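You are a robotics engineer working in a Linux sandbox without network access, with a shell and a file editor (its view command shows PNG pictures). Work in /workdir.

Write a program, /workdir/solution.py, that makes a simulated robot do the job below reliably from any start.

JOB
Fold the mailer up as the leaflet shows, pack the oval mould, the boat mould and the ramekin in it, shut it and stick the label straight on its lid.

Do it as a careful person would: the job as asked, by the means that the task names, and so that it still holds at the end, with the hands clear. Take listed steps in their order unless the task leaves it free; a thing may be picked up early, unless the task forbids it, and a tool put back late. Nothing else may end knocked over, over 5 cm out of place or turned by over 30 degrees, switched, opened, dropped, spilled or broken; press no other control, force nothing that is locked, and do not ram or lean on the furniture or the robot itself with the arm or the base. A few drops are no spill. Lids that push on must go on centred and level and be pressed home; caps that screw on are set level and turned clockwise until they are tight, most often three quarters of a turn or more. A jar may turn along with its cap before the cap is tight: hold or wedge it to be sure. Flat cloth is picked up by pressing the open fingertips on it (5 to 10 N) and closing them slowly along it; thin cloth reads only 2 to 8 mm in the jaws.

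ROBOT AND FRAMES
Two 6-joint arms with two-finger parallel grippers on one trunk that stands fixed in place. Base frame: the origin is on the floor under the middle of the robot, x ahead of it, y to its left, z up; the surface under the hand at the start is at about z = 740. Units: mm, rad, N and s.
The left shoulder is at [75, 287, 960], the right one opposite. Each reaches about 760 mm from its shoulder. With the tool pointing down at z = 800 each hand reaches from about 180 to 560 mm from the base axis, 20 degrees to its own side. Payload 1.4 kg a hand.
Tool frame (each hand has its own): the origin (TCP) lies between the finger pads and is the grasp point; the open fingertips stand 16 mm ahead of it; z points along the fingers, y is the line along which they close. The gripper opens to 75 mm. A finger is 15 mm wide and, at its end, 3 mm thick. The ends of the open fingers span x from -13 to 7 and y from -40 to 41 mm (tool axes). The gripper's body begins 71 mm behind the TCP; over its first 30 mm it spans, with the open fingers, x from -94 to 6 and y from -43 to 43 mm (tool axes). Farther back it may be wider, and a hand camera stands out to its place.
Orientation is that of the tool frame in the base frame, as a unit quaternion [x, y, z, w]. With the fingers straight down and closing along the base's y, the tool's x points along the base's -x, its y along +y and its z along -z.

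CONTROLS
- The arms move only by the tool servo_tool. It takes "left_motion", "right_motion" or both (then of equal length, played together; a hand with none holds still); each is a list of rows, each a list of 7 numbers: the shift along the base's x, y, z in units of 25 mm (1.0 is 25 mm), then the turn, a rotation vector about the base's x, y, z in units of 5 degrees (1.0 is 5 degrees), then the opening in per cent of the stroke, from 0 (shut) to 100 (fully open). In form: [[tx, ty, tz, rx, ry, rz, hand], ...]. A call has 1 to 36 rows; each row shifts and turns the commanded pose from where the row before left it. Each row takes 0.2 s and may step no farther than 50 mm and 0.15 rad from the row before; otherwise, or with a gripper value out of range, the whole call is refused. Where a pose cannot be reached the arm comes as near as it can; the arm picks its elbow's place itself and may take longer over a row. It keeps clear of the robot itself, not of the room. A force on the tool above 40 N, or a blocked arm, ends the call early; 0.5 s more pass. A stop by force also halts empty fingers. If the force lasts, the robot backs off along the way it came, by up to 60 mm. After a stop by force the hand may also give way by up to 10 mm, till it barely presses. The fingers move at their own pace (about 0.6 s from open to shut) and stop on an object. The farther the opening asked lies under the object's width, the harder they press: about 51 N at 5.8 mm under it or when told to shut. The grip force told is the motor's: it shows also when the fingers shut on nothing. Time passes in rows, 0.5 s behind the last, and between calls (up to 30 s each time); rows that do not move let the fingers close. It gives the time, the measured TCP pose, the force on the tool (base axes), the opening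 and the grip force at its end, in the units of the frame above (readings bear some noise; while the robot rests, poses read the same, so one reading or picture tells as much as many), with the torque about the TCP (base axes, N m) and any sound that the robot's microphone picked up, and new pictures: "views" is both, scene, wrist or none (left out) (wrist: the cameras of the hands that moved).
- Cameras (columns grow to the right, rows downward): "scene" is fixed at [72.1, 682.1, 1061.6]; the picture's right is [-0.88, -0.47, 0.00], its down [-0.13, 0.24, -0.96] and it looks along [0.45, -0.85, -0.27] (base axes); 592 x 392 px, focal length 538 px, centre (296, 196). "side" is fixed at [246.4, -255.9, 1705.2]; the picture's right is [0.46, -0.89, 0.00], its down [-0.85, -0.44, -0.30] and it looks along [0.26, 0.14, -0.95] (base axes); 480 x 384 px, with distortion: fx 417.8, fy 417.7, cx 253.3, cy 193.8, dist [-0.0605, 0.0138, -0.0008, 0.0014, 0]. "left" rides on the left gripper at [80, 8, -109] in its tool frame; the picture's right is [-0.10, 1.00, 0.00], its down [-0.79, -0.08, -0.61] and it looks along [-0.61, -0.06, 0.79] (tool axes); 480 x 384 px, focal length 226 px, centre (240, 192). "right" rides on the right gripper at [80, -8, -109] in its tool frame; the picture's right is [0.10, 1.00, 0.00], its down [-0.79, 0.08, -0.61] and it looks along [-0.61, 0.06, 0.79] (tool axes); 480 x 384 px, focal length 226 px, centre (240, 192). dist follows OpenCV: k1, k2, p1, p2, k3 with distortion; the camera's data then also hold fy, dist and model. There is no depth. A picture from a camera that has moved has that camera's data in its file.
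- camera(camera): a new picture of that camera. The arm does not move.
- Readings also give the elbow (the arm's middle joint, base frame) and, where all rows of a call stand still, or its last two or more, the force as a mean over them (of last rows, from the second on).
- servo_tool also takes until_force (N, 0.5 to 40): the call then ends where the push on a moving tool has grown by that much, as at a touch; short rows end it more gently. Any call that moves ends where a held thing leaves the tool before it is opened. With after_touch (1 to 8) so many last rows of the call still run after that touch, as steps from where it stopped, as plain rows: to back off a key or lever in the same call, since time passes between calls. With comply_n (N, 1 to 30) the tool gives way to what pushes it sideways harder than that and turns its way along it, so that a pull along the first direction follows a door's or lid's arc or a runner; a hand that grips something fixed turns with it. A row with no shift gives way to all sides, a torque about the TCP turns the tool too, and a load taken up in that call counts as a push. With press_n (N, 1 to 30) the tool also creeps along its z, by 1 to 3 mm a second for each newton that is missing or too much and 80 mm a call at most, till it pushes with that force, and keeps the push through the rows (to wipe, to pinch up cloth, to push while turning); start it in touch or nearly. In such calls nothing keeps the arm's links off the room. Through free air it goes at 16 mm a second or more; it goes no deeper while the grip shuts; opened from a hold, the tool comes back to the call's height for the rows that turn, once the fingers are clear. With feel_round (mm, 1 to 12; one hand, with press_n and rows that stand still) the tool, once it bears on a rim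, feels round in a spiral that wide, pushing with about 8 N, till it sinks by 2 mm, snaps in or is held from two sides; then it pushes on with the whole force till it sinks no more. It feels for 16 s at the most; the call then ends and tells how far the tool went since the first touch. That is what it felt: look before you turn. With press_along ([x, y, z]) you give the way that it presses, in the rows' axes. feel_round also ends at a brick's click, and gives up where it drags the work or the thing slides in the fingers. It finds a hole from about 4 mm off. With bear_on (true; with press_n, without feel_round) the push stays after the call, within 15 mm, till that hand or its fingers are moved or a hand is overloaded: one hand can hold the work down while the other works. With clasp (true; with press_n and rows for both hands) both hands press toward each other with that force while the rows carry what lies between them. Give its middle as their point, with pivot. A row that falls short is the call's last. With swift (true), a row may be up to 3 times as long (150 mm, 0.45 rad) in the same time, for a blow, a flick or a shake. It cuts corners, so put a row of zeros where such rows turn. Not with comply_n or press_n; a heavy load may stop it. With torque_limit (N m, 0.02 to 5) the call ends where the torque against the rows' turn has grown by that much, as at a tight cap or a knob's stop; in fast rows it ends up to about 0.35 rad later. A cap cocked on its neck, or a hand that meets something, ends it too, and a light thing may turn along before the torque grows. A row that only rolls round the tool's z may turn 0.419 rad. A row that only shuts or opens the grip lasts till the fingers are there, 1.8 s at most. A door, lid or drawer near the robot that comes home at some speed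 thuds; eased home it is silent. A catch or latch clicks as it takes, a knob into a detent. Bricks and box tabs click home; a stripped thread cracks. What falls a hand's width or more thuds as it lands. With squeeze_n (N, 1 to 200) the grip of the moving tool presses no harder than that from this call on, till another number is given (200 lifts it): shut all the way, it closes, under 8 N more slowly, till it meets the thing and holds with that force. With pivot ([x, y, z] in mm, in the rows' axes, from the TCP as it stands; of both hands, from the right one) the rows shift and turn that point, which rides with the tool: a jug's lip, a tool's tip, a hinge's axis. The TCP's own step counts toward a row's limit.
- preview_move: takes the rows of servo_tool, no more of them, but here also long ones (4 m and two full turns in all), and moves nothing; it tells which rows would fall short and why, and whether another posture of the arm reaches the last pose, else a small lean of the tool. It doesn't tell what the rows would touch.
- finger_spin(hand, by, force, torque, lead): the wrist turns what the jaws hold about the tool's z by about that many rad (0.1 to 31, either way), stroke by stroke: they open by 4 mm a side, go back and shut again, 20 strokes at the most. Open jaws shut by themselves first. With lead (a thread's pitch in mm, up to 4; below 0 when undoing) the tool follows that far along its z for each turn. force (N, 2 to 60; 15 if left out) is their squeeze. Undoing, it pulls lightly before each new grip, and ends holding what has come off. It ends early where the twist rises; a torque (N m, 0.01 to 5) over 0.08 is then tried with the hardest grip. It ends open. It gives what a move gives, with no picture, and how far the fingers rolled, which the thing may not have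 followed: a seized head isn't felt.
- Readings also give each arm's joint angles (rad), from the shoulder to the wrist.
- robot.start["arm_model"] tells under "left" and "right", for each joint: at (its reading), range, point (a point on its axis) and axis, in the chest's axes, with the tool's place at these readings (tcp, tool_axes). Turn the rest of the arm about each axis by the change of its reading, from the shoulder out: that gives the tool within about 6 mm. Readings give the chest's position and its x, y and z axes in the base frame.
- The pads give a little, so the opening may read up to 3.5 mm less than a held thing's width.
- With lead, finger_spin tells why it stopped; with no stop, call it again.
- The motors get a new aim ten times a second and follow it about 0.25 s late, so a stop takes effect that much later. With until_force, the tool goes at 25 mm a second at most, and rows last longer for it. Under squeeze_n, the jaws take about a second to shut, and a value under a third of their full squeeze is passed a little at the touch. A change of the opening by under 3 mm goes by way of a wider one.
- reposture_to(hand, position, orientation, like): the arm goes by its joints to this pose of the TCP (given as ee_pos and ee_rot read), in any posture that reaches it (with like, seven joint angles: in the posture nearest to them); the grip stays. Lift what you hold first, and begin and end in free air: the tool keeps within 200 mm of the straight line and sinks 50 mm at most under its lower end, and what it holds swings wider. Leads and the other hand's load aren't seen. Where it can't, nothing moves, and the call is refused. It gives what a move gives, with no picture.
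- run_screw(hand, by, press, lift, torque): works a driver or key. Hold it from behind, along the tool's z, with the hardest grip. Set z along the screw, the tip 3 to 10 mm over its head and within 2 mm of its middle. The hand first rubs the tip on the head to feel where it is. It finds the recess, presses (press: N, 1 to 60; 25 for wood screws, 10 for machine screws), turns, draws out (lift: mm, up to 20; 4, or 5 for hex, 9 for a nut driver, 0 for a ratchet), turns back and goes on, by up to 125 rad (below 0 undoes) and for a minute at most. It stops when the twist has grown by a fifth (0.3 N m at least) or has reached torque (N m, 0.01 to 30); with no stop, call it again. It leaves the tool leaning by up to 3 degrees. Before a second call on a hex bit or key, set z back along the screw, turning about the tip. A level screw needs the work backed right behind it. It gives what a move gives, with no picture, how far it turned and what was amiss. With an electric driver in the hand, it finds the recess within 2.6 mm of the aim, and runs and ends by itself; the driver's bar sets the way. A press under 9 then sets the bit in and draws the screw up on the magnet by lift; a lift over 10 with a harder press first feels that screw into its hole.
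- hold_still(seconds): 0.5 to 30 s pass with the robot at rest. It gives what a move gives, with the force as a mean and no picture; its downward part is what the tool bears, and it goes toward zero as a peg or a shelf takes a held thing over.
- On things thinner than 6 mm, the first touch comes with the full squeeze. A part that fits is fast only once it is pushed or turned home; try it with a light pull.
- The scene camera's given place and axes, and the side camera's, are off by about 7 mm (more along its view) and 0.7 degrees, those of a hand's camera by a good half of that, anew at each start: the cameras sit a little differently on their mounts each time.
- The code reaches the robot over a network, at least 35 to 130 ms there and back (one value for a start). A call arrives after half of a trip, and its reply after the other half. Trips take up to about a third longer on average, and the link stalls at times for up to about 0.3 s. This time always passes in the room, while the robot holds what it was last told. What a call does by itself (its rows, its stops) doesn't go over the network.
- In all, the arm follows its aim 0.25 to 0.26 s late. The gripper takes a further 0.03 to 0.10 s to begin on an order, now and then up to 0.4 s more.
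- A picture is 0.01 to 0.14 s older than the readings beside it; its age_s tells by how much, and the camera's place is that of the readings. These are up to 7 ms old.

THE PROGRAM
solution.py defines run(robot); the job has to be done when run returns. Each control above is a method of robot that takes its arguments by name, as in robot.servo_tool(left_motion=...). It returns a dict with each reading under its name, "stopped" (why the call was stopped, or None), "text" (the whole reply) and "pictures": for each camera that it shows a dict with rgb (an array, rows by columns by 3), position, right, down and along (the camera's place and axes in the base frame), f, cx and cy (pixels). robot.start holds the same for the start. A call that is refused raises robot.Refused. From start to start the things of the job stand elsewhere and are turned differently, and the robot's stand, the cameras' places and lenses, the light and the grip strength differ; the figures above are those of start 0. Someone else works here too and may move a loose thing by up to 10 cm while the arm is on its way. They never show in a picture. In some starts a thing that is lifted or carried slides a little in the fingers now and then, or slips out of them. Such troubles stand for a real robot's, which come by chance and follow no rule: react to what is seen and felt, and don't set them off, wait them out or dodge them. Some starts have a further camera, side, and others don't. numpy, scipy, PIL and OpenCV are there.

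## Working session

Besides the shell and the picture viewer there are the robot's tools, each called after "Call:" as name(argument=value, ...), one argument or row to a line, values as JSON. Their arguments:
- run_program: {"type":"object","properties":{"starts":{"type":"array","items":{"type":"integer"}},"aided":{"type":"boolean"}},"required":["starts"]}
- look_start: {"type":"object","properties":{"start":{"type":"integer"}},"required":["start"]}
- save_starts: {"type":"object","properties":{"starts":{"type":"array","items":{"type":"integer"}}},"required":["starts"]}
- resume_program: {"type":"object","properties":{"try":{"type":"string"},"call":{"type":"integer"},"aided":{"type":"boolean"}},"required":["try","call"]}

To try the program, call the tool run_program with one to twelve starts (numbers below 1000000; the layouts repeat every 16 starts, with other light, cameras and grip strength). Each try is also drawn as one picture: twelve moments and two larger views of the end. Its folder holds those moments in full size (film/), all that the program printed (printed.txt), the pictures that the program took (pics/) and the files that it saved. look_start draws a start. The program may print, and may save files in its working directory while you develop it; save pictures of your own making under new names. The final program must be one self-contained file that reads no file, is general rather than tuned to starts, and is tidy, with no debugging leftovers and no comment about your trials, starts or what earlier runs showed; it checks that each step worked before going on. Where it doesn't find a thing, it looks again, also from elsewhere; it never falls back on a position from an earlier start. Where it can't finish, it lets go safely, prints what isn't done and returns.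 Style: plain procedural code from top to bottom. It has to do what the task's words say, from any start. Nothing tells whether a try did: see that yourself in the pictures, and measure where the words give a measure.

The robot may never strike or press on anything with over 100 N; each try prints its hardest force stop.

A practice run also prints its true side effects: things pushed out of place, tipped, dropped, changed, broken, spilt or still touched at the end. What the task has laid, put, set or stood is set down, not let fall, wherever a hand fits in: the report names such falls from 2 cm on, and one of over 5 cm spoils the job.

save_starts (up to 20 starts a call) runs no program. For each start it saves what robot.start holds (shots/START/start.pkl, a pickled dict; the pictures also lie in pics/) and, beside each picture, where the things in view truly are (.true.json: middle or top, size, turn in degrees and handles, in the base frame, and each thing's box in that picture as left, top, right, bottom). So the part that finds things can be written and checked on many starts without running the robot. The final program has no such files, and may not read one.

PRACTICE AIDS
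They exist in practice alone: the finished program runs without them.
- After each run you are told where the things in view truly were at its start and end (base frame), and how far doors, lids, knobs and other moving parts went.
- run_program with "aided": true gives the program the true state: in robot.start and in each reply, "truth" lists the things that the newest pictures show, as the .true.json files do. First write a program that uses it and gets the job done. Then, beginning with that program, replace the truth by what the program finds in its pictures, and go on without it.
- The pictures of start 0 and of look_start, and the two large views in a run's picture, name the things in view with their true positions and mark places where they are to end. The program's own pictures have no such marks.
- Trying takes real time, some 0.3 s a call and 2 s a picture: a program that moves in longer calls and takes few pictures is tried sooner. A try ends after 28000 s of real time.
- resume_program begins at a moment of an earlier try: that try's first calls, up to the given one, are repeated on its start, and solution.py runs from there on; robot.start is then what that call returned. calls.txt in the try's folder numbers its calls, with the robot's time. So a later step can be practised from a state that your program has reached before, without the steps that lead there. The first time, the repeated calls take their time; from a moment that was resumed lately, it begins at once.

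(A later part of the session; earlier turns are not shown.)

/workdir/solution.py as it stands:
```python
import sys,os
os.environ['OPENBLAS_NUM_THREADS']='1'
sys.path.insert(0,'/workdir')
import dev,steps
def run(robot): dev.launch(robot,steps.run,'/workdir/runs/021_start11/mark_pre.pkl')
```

View /tmp/m.png

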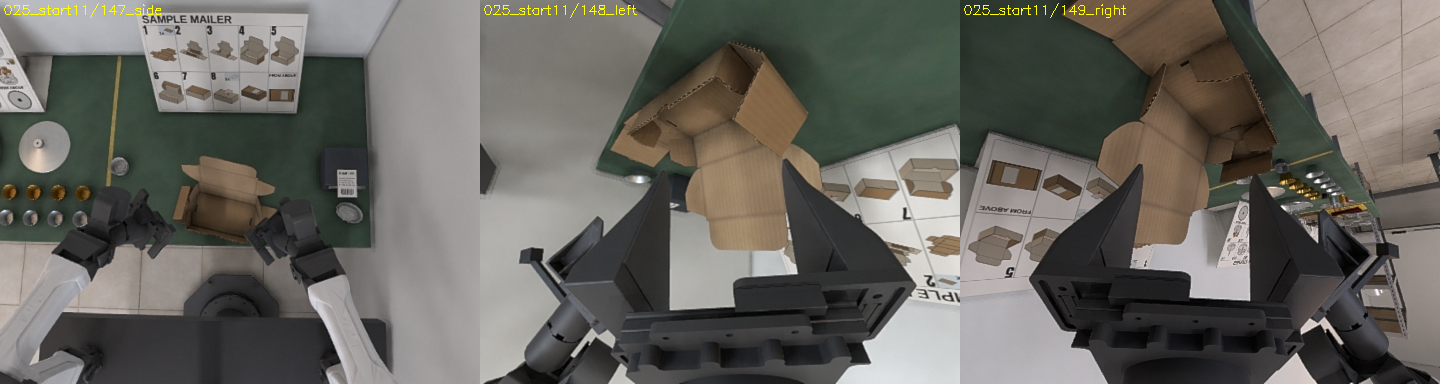

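```bash
cd /workdir; ls
```

```text
__pycache__
cal.py
calan.py
calan2.py
calan3.py
core.py
dev.py
devlog.py
exp1.py
exp2.py
exp3.py
exp4.py
exp5.py
exp6.py
exp7.py
kin.py
mk.sh
mkstub.sh
mont.py
mountfit.py
o.sh
ops.py
outl.py
outl2.py
pics
runs
shape.py
shots
solution.py
start0
steps.py
vis.py
viz.py
```

```bash
cd /workdir; cat core.py ops.py
```

```text
import numpy as np
from kin import *
HANDS=('left','right')
OTHER={'left':'right','right':'left'}
KP=np.array([80,80,80,10,10,10.])
BAND=np.radians([[-0.55,-1.7,-1.5,-1.0,-0.75,-0.85],[0.55,1.6,0.9,1.1,0.65,0.8]])
PLAY=np.radians([0.11,0.1,0.05,0.05,0.07,0.03])
FLEX=np.radians([0,0.13,0.1,0.6,0.7,0.2])
TIP=np.array([1,0,16.])
TABLE=740.
S={}
def mark(name): pass
def sag(h,q):
    T,P,A=fk(h,q)
    c=np.array([(P[1]+P[2])/2,(P[2]+P[3])/2,(P[3]+P[4])/2,P[5],T[:3,3]+T[:3,:3]@[-35,0,-90]]); m=np.array([1.2,0.9,0.45,0.35,0.7])*9.81e-3
    tau=[0]+[A[j]@np.cross(m[j-1:]@(c[j-1:]-P[j]),[0,0,-1]) for j in range(1,6)]
    return FLEX*(tau-np.array([0,7,6,0.3,0,0]))
def begin(r):
    for h in HANDS:
        q=six(r,h)
        S[h]=dict(q=q,qc=q.copy(),Tc=readpose(r,h),band=BAND.copy(),way=np.zeros(6),off=np.zeros(6),grip=r[h+'_width'],F=np.zeros(3))
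        S[h]['aim']=true_pose(h)
    S['r']=r
def joints(h):
    s=S[h]; return s['q']+s['off']+sag(h,s['q'])
def true_pose(h): return fk(h,joints(h))[0]
def at(T,p): return np.asarray(p,float)@T[:3,:3].T+T[:3,3]
def tip(h,pt=TIP): return at(true_pose(h),pt)
def tool(az,tilt,roll,p,pt=TIP):
    R=rotv([0,0,np.radians(az)])@rotv([0,np.radians(180-tilt),0])@rotv([0,0,np.radians(roll)])
    return pose(R,np.array(p,float)-R@pt)
def shifted(T,d): return pose(T[:3,:3],T[:3,3]+d)
def line(T0,T1,step=25,rstep=0.1,pt=TIP):
    a,b=at(T0,pt),at(T1,pt); rv=logr(T1[:3,:3]@T0[:3,:3].T)
    n=int(max(1,np.ceil(np.linalg.norm(b-a)/step),np.ceil(np.linalg.norm(rv)/rstep)))
    out=[]
    for t in np.arange(1,n+1)/n:
        R=rotv(rv*t)@T0[:3,:3]; out.append(pose(R,a+(b-a)*t-R@pt))
    return out
def commands(h,track):
    s=S[h]; q=(s['qd'] if np.any(s['F'][:3]) and 'qd' in s else s['q']).copy(); way=s['way'].copy(); seed=joints(h); out=[]; driven=np.zeros(6,bool)
    for T,g,F in track:
        seed,err=ik(h,T,seed)
        if err>3: print('unreachable',h,T[:3,3].round(),round(err,1),seed.round(2))
        qd=seed-s['off']; qd=qd-sag(h,qd); d=qd-q; go=np.abs(d)>np.radians([0.06,0.06,0.08,0.12,0.15,0.3])
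        way=np.where(go,np.sign(d),way); q=np.where(go,qd,q); driven|=go
        load=np.zeros(6)
        if np.any(F[:3]):
            Tt,P,A=fk(h,seed); load=np.cross(A,at(Tt,F[3:] if len(F)>3 else TIP)-P)@F[:3]/1000/KP
        lead=np.where(way>0,s['band'][1],np.where(way<0,s['band'][0],0))
        out.append((np.clip(q+lead+load,LO,HI),g,way,q))
    return out,driven
def take(r):
    S['r']=r
    for h in HANDS: S[h]['q']=six(r,h)-PLAY*S[h]['way']
def play(robot,tracks,views='none',learn=True,**opts):
    n=max(len(t) for t in tracks.values()); plan={}; driven={}
    for h,t in tracks.items(): plan[h],driven[h]=commands(h,t+[t[-1]]*(n-len(t)))
    last={h:S[h]['Tc'] for h in plan}; rows={h:[] for h in plan}
    for k in range(n):
        Ts={h:fk(h,plan[h][k][0])[0] for h in plan}
        ds={h:np.r_[Ts[h][:3,3]-last[h][:3,3],logr(Ts[h][:3,:3]@last[h][:3,:3].T)] for h in plan}
        m=int(max(max(np.linalg.norm(d[:3])/49,np.linalg.norm(d[3:])/0.148) for d in ds.values()))+1
        for h,d in ds.items():
            rows[h]+=[[*map(float,d[:3]/m/25),*map(float,np.degrees(d[3:])/m/5),float(np.clip(plan[h][k][1]/0.75,0,100))]]*m
        last=Ts
    total=len(next(iter(rows.values())))
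    for a in range(0,total,36):
        r=robot.servo_tool(views=views if a+36>=total else 'none',**{h+'_motion':rows[h][a:a+36] for h in plan},**opts)
        for h in plan: S[h]['way']=plan[h][-1][2]; S[h]['grip']=tracks[h][-1][1]
        take(r)
        if r['stopped']:
            print('STOP',r['stopped'])
            for h in HANDS: S[h].update(qc=six(r,h),Tc=readpose(r,h),way=np.zeros(6),aim=true_pose(h),F=np.zeros(3))
            return r
        for k in r:
            if 'reach' in k or 'clear' in k: print('NOTE',k,r[k])
    for h in plan:
        s=S[h]; s.update(qc=plan[h][-1][0],qd=plan[h][-1][3],Tc=last[h],aim=tracks[h][-1][0],F=tracks[h][-1][2])
        if learn and not np.any(s['F'][:3]):
            short=np.clip(plan[h][-1][3]-s['q'],-0.01,0.01)
            for j in np.flatnonzero(driven[h]): s['band'][int(s['way'][j]>0),j]+=0.6*short[j]
    return r
def track(h,poses,grip=None,F=(0,0,0),step=25,rstep=0.1,still=1,start=None):
    g=S[h]['grip'] if grip is None else grip; T0=S[h]['aim'] if start is None else start; out=[]
    for T in poses: out+=line(T0,T,step,rstep); T0=T
    return [(T,g,np.array(F,float)) for T in out+[T0]*still]
def miss(h): return tip(h)-at(S[h]['aim'],TIP)
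def settle(robot,hands,tol=1.2):
    for i in range(4):
        off=[h for h in hands if np.linalg.norm(miss(h))>tol]
        if not off: break
        play(robot,{h:track(h,[],still=1) for h in off})
def go(robot,h,*poses,views='none',tol=None,learn=True,opts={},**kw):
    r=play(robot,{h:track(h,poses,**kw)},views,learn,**opts)
    if tol is not None: settle(robot,[h],tol)
    return S['r']
def lean(h,back,out,spin,p,pt=TIP):
    """tool pose with its point pt at p; the wrist leans toward the robot and to the hand's own side, and spin turns the camera from the robot to that side"""
    s=SIDE[h]; k=np.sin(np.radians(spin))**2; turn=lambda *v:rotv(np.radians(v))
    R=turn(0,-back*k,0)@turn(-out*s,0,0)@turn(0,-back*(1-k),0)@turn(0,0,-spin*s)@np.diag([-1.,1,-1])
    return pose(R,np.array(p,float)-R@pt)
from cal import *
from dev import P,mark
import dev
def bt(az,tilt,roll,p,pt=TIP): return S['box']@tool(az,tilt,roll,p,pt)
def bv(F): return S['box'][:3,:3]@np.array(F,float)
def where(h,pt=TIP): return at(inv(S['box']),tip(h,pt)).round(1)
def finger(side,w=75): return np.array([1,side*w/2,16.])
def hold(robot,h,az,tilt,roll,p,F=12,grip=0):
    go(robot,h,bt(az,tilt,roll,[p[0],p[1],90]),bt(az,tilt,roll,[p[0],p[1],15]),grip=grip,step=35,tol=2)
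    go(robot,h,bt(az,tilt,roll,[p[0],p[1],4]),step=5,learn=False)
    go(robot,h,F=(0,0,-F),still=3)
def seq(h,items,g=None,step=8,pt=TIP):
    out=[];T0=S[h]['aim']; g=S[h]['grip'] if g is None else g
    for T,F in items:
        out+=[(t,g,np.r_[bv(F),pt]) for t in line(T0,T,step,0.1,pt)]; T0=T
    return out+[out[-1]]
def A(*names):
    t={dev.short(a['name']):a['now'] for a in dev.R[0].last.get('truth',[]) if 'now' in a}
    return ' '.join(f"{n}={t.get(n,'?')}" for n in names)
def bl(h,att,p,pt=TIP): return S['box']@lean(h,*att,[p[0],p[1]*SIDE[h],p[2]],pt)
def press(robot,h,att,p,F=18,grip=0,z=3):
    go(robot,h,bl(h,att,[*p,z+40]),bl(h,att,[*p,z+10]),grip=grip,step=35,tol=2.5)
    play(robot,{h:track(h,[bl(h,att,[*p,z])],step=5,still=0)+track(h,[],F=(0,0,-F),still=3,start=bl(h,att,[*p,z]))})
def polar(c,r,a): return c[0]+r*np.cos(np.radians(a)),c[1]+r*np.sin(np.radians(a))
def key(att,p,w=0,F=(0,0,0)): return np.r_[att,p,w,F].astype(float)
def kpose(h,k,side=0):
    s=SIDE[h]; pt=np.array([1,side*s*k[6]/2,16.])
    return S['box']@lean(h,*k[:3],k[3:6]*[1,s,1],pt),k[6],np.r_[bv(k[7:]*[1,s,1]),pt]
def path(h,keys,side=0,step=8,fast=30,still=1):
    T,w,F=kpose(h,keys[0],side); F0=F if np.any(S[h]['F'][:3]) else np.zeros(3)
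    out=[(t,w,F0) for t in line(S[h]['aim'],T,fast,0.13)[:-1]]+[(T,w,F)]
    for a,b in zip(keys,keys[1:]):
        n=int(max(1,np.ceil(np.linalg.norm((b-a)[3:6])/step),np.ceil(np.abs(b-a)[:3].max()/6),np.ceil(abs(b-a)[6]/12),np.ceil(np.abs(b-a)[7:].max()/6)))
        out+=[kpose(h,a+(b-a)*t,side) for t in np.arange(1,n+1)/n]
    return out+out[-1:]*still
def run_keys(robot,h,*keys,views='none',tol=None,**kw):
    play(robot,{h:path(h,keys,**kw)},views)
    if tol: settle(robot,[h],tol)
def cs(a): return np.cos(np.radians(a)),np.sin(np.radians(a))
def press(robot,h,att,p,F=18,w=0,z=3):
    run_keys(robot,h,key(att,[*p,z+45],w),key(att,[*p,z+10],w),step=20,tol=2.5)
    run_keys(robot,h,key(att,[*p,z+10],w),key(att,[*p,z],w),key(att,[*p,z],w,(0,0,-F)),step=5,still=2)
def at_box(h,side=0): return where(h,np.array([1,side*SIDE[h]*S['r'][h+'_width']/2,16.]))*[1,SIDE[h],1]
L,R='left','right'
def true_box():
    a=[a for a in dev.R[0].last.get('truth',[]) if a['name']=='mailer'][0]
    return planar(a['centre'][0],a['centre'][1],a['yaw']+90)
def angles():
    m={'front wall':'front','back wall':'back','lid':'lid','tuck flap':'flap'}
    for s,t in(('left','L'),('right','R')):
        m.update({f'{s} outer wall':'outer'+t,f'{s} wall top':'top'+t,f'{s} inner wall':'inner'+t,f'{s} front ear':'fear'+t,f'{s} back ear':'bear'+t,f'{s} lid wing':'wing'+t})
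    return {m[a['name'][7:]]:a['now'] for a in dev.R[0].last.get('truth',[]) if 'now' in a and a['name'][7:] in m}
def sync():
    if 'G' not in S: S['G']=S['box']@inv(true_box())
    S['box']=S['G']@true_box()
def both(robot,views='none',**ks): return play(robot,ks,views)
def yielding(h,p,n):
    T,P_,A_=fk(h,joints(h)); return ((np.cross(A_,p-P_)@n)**2/KP).sum()/1000
def push(robot,h,keys,N,side=0,most=14,slack=4,grow=0,log=None,step=6):
    """follow keys whose last three entries give the way of the load, and adapt the push to how far the tip lags"""
    for a,b in zip(keys,keys[1:]):
        N+=grow
        for _ in range(3):
            k=lambda k:np.r_[k[:7],k[7:]*N]
            play(robot,{h:path(h,[k(a),k(b)],side,step)[1:]}); a=b
            T,_,F=kpose(h,b,side); p=tip(h,F[3:]); lag=(at(T,F[3:])-p)@F[:3]
            if log: P(log,b[3:6],at_box(h,side),'N',round(N,1),'lag',round(lag,1))
            N=np.clip(N+0.9*lag/yielding(h,p,F[:3]),0.1,most)
            if lag<slack or N==most: break
    return N
```

```bash
cd /workdir; cat steps.py dev.py mk.sh
```

```text
from ops import *
def under(c,r,t,lean,d=16):
    """tip of a pad that leans by lean and carries the edge of a panel of length r, hinged at c and raised by t"""
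    if t<90-lean: return np.array([c-r*cs(t)[0],1.5+r*cs(t)[1]])+d*np.array([cs(lean)[1],-cs(lean)[0]])
    return np.array([c-(r-d)*cs(t)[0],1.5+(r-d)*cs(t)[1]])
def prefold(robot):
    a=(18,20,90)
    both(robot,left=path(L,[key(a,[-125,28,80],75)],-1),right=path(R,[key((5,35,90),[85,30,70])]))
    press(robot,R,(5,35,90),[85,30],18)
    run_keys(robot,L,key(a,[-125,28,30],75),key(a,[-122,28,-15],75),side=-1,step=15,tol=2); P('low',at_box(L,-1))
    def arc(t,N=1.2):
        x,z=under(51.5,160,t,18,np.interp(t,[20,60],[16,24])); c,s=cs(t); return key(a,[x,28,z],max(30,75-t),(N*c,0,N*s*0.3))
    run_keys(robot,L,key(a,[-122,28,-15],75),*[arc(t) for t in np.linspace(0,30,7)],side=-1,step=6); P('arc',at_box(L,-1))
    def held(t,w):
        c,s=cs(t); return key(a,[51.5-103*c-33*cs(72)[0]-1.5,28,1.5+103*s+33*cs(72)[1]],w)
    run_keys(robot,L,*[arc(t) for t in np.linspace(30,62,7)],held(66,25),side=-1,step=10); P('arc',at_box(L,-1))
    run_keys(robot,L,held(66,25),held(66,10),held(66,0),side=-1,still=3); P('pinch',at_box(L,-1),S['r']['left_width'])
    run_keys(robot,R,key((5,35,90),[85,30,15]),key((5,40,90),[100,90,70]),key((5,40,90),[60,150,130]),step=20); P('free')
    run_keys(robot,L,*[held(t,0)-np.r_[0,0,0,(66-t)/66*25,0,0,0,0,0,0] for t in np.linspace(66,0,8)],side=-1,step=12); P('down',at_box(L,-1))
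def fold_front(robot):
    press(robot,R,(8,35,0),[22,50],25); P('hold',at_box(R)); sync()
    def arc(t):
        x,z=under(-51.5,57,t,18,11); c,s=cs(t)
        return key((18,20,90),[x-1.5*s,28,z-1.5*c],np.interp(t,[72,80,120,150],[15,25,25,15]),(s,0,c))
    push(robot,L,[arc(t) for t in (72,72,95,118,132)],3,side=-1,most=4.5); P('front',at_box(L,-1))
    push(robot,L,[arc(t) for t in (132,144,152,158)],5,side=-1,most=10,grow=1.5,slack=3,log='more')
    free=lambda t:np.r_[arc(t)[:7],0,0,0]
    run_keys(robot,L,*[free(t) for t in (150,130,110,90,70)],key((18,20,90),[-80,28,80],25),key((0,35,0),[-20,115,90]),side=-1,step=15); P('off')
def lidkey(t):
    c,s=cs(t); dn=7*s+28*max(c,0); r=np.interp(t,[30,145],[176,170])
    return key((np.interp(t,[30,90],[20,0]),np.interp(t,[30,90],[42,45]),np.interp(t,[100,145],[0,30])),[51.5+r*c+dn*s,55,1.5+r*s-dn*c])
def fold_back(robot):
    press(robot,L,(0,35,0),[-20,115],25); sync()
    k=lidkey(25); out=np.r_[0,0,0,0,32,12,0,0,0,0]
    run_keys(robot,R,key((8,35,0),[22,50,20]),key((8,35,0),[30,90,70]),key((20,42,0),[170,150,130]),k+out*2,k+out,step=25); P('by',at_box(R))
    run_keys(robot,R,k+out,k,lidkey(40)); P('in',at_box(R))
    for t0,t1 in((40,70),(70,100),(100,125),(125,138),(138,148)):
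        run_keys(robot,R,*[lidkey(t) for t in np.linspace(t0,t1,4)],step=15); P('lid',t1,lidkey(t1)[3:6],at_box(R))
    run_keys(robot,R,*[lidkey(t) for t in np.linspace(148,76,8)],step=25); P('back')
    run_keys(robot,R,lidkey(76),lidkey(76)+out*2,key((0,45,0),[100,175,120]),step=25); P('off')
def mv(k,x=0,y=0,z=0,w=0): return k+np.r_[0,0,0,x,y,z,w,0,0,0]
GRIP=key((0,35,90),[-51.5,48,30])
def grip_front(robot,h):
    run_keys(robot,h,mv(GRIP,-7,30,55,50),mv(GRIP,-7,0,0,50),step=15,tol=2)
    run_keys(robot,h,mv(GRIP,-7,0,0,50),mv(GRIP,0,0,0,12),GRIP,still=3); P('grip',at_box(h),S['r'][h+'_width'])
def ungrip(robot,h):
    run_keys(robot,h,GRIP,mv(GRIP,-3,0,0,30),mv(GRIP,-3,35,50,30),step=20)
def earkey(sg,e):
    r=37; z=np.interp(e,[0,70],[16,20]) if sg>0 else 24; wall=66 if sg>0 else 90
    c,s=cs(e); d=np.interp(e,[0,60],[10 if sg>0 else 16,6]); x=sg*(51.5+z/np.tan(np.radians(wall))-r*s+d*c); y=84.8+r*c+d*s
    if sg>0: att=(np.interp(e,[0,45,100],[0,10,35]),np.interp(e,[45,135],[45,25]),0)
    else: att=(np.interp(e,[0,90,135],[25,18,18]),np.interp(e,[0,90,135],[10,25,10]),0)
    N=np.interp(e,[0,30],[0,1.3])
    return key(att,[x,y,z],0,(-sg*c*N,-s*N,0))
def free(k): return np.r_[k[:7],0,0,0]
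def fold_ears(robot,h):
    for sg,end in((1,122),(-1,142)):
        k=earkey(sg,-35 if sg>0 else -45)
        run_keys(robot,h,mv(k,0,45,45) if sg>0 else mv(k,z=50),k,step=20); P('at',at_box(h))
        for a,b in((-30,90),(90,end)):
            run_keys(robot,h,*[earkey(sg,e) for e in np.linspace(a,b,7)]); P('ear',b,earkey(sg,b)[3:6],at_box(h))
        run_keys(robot,h,free(earkey(sg,end)),free(earkey(sg,90)),mv(free(earkey(sg,80)),0,15,45),step=15); P('off')
def rolled(h,a,k):
    c=np.array([0,88.2*SIDE[h],0]); Rm=rotv([-np.radians(a)*SIDE[h],0,0]); B=S['box']
    return B@pose(Rm,c-Rm@c)@inv(B)@kpose(h,k)[0]
def sidekey(a):
    c,s=cs(a); r=104; d=np.interp(a,[15,60],[14,6])
    return key((np.interp(a,[20,70],[15,40]),np.interp(a,[30,90],[45,20]),0),[-8,88.2+r*c+d*s,1.5+r*s-d*c],0,(0,-s*0.8,c*0.8))
def overkey(b):
    c,s=cs(b); r=np.interp(b,[0,90],[46,48]); d=np.interp(b,[0,70],[6,1.5]); y=87-r*s+d*c
    return key((40,np.interp(b,[0,75],[20,0]),0),[-8,y,59.6+r*c+d*s],np.interp(b,[30,75],[0,57]),(0,-c*1.8,-s*1.8))
def tuckkey(b):
    c,s=cs(b); r=42; y=81.4-r*c-1.5*s
    return key((40,0,0),[np.interp(b,[0,60],[-8,0]),y,59.6-r*s+1.5*c],np.interp(b,[0,60,90],[96,92,89.7])-y,(0,0,-2*c))
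def roll_side(robot,h,hold):
    o=OTHER[h]; a=(15,45,0)
    both(robot,**{h:path(h,[key(a,[0,200,90]),key(a,[0,235,50])]),o:track(o,[rolled(o,9,hold)],step=5,rstep=0.03)}); P('rolled')
    run_keys(robot,h,key(a,[0,235,50]),key(a,[0,225,14]),key(a,[0,195,14]),sidekey(25)); P('under',at_box(h))
    both(robot,**{h:path(h,[sidekey(t) for t in(25,35,45)]),o:track(o,[rolled(o,0,hold)],step=5,rstep=0.03)}); P('45',at_box(h))
    for t0,t1 in((45,90),): run_keys(robot,h,*[sidekey(t) for t in np.linspace(t0,t1,7)]); P('side',t1,at_box(h))
    for t0,t1 in((0,90),): run_keys(robot,h,*[overkey(t) for t in np.linspace(t0,t1,10)],side=-1); P('over',t1,overkey(t1)[3:6],at_box(h,-1))
    mark('over'+h)
    for t0,t1 in((0,60),(60,90)): run_keys(robot,h,*[tuckkey(t) for t in np.linspace(t0,t1,4)],side=-1,step=5); P('tuck',t1,tuckkey(t1)[3:7],at_box(h,-1),S['r'][h+'_width'],sound())
    k=key((40,0,0),[0,84.8,18])
    run_keys(robot,h,mv(k,w=6),still=3); P('squeeze',S['r'][h+'_width'],sound())
    run_keys(robot,h,mv(k,w=25),mv(k,w=25,z=70),step=20); P('off',sound())
def sound(): return [(k,v) for k,v in S['r'].items() if 'sound' in k or 'heard' in k]
LID=key((10,40,90),[36,45,135])
def grip_lid(robot,h,t):
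    x=51.5+135/np.tan(np.radians(t)); xe=51.5+208*cs(t)[0]; k=key((0,40,90),[(x+xe)/2,45,135],75)
    run_keys(robot,h,key((0,40,90),[40,170,140],75),mv(k,0,100,40),k,step=25); P('lid',at_box(h))
    run_keys(robot,h,k,key((0,40,90),[60,45,135],30),key((5,40,90),[45,45,135],10),LID,still=3); P('lid',at_box(h),S['r'][h+'_width'])
def run(robot):
    robot.camera(camera='side')
    fold_front(robot); mark('front'); fold_back(robot); mark('back'); sync()
    grip_front(robot,R); run_keys(robot,L,key((0,35,0),[-20,115,15]),key((0,45,0),[20,170,80])); sync(); fold_ears(robot,L)
    grip_front(robot,L); ungrip(robot,R); sync(); run_keys(robot,R,key((0,45,0),[20,170,90])); fold_ears(robot,R); mark('ears')
    rest(robot)
def rest(robot):
    sync(); grip_lid(robot,R,60); ungrip(robot,L); sync(); roll_side(robot,L,LID); mark('sideL')
    grip_front(robot,L); run_keys(robot,R,LID,mv(LID,w=40),mv(LID,20,90,40,60),key((10,40,45),[20,170,120]),step=25); P('let go'); sync(); roll_side(robot,R,GRIP); ungrip(robot,L)
    both(robot,**{h:path(h,[key((20,30,45),[-40,130,170],75)]) for h in HANDS}); P('free')
    for c in('side','left','right'): robot.camera(camera=c); P(c)
    mark('tray')
import sys,pickle,os,builtins,time,traceback
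import numpy as np, devlog, core
np.set_printoptions(precision=1,suppress=True,linewidth=200)
R=[None]; SEEN={}
def short(n): return n[7:].replace('left ','L').replace('right ','R').replace('front ear','fear').replace('back ear','bear').replace(' wall','').replace('wall ','').replace('lid wing','wing').replace('tuck ','')
def truth():
    t=R[0].last.get('truth') or []
    return ' '.join(f"{short(a['name'])}={a['now']:.0f}" for a in sorted(t,key=lambda a:short(a['name'])) if 'now' in a and abs(SEEN.get(a['name'],0)-a['now'])>1.5 and not SEEN.update({a['name']:a['now']}))+' '+' '.join(f"@{a['centre']} {a['yaw']+90:.0f} t{a['tilt']}" for a in t if a['name']=='mailer')
def P(*a): print(*a,truth())
def mark(name):
    pickle.dump((R[0].n,core.S),open(f'mark_{name}.pkl','wb')); print('MARK',name)
def launch(robot,fn,resume=None):
    robot=devlog.Proxy(robot); R[0]=robot; f=open('out.txt','w'); t0=time.time()
    builtins.print=lambda *a,**k:(f.write(' '.join(map(str,(robot.n,)+a))+'\n'),f.flush())
    for m in list(sys.modules.values()):
        if getattr(m,'__file__','') and str(m.__file__).startswith('/workdir/') and hasattr(m,'mark'): m.mark=mark; m.note=P
    if resume:
        robot.n,s=pickle.load(open(resume,'rb')); core.S.update(s)
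    else: core.begin(robot.start)
    try: fn(robot)
    except Exception: print(traceback.format_exc())
    print('END real',round(time.time()-t0),'cpu',round(time.process_time()),'sim',robot.last.get('time_s'))
#!/bin/bash
# usage: mk.sh module func [run mark]   -> writes stub; prints call number for resume
RES=None
if [ -n "$3" ]; then RES="'/workdir/runs/$3/mark_$4.pkl'"; python3 -c "import pickle;print('resume call',pickle.load(open($RES,'rb'))[0])"; fi
cat > /workdir/solution.py <<EE
import sys,os
os.environ['OPENBLAS_NUM_THREADS']='1'
sys.path.insert(0,'/workdir')
import dev,$1
def run(robot): dev.launch(robot,$1.$2,$RES)
EE
```

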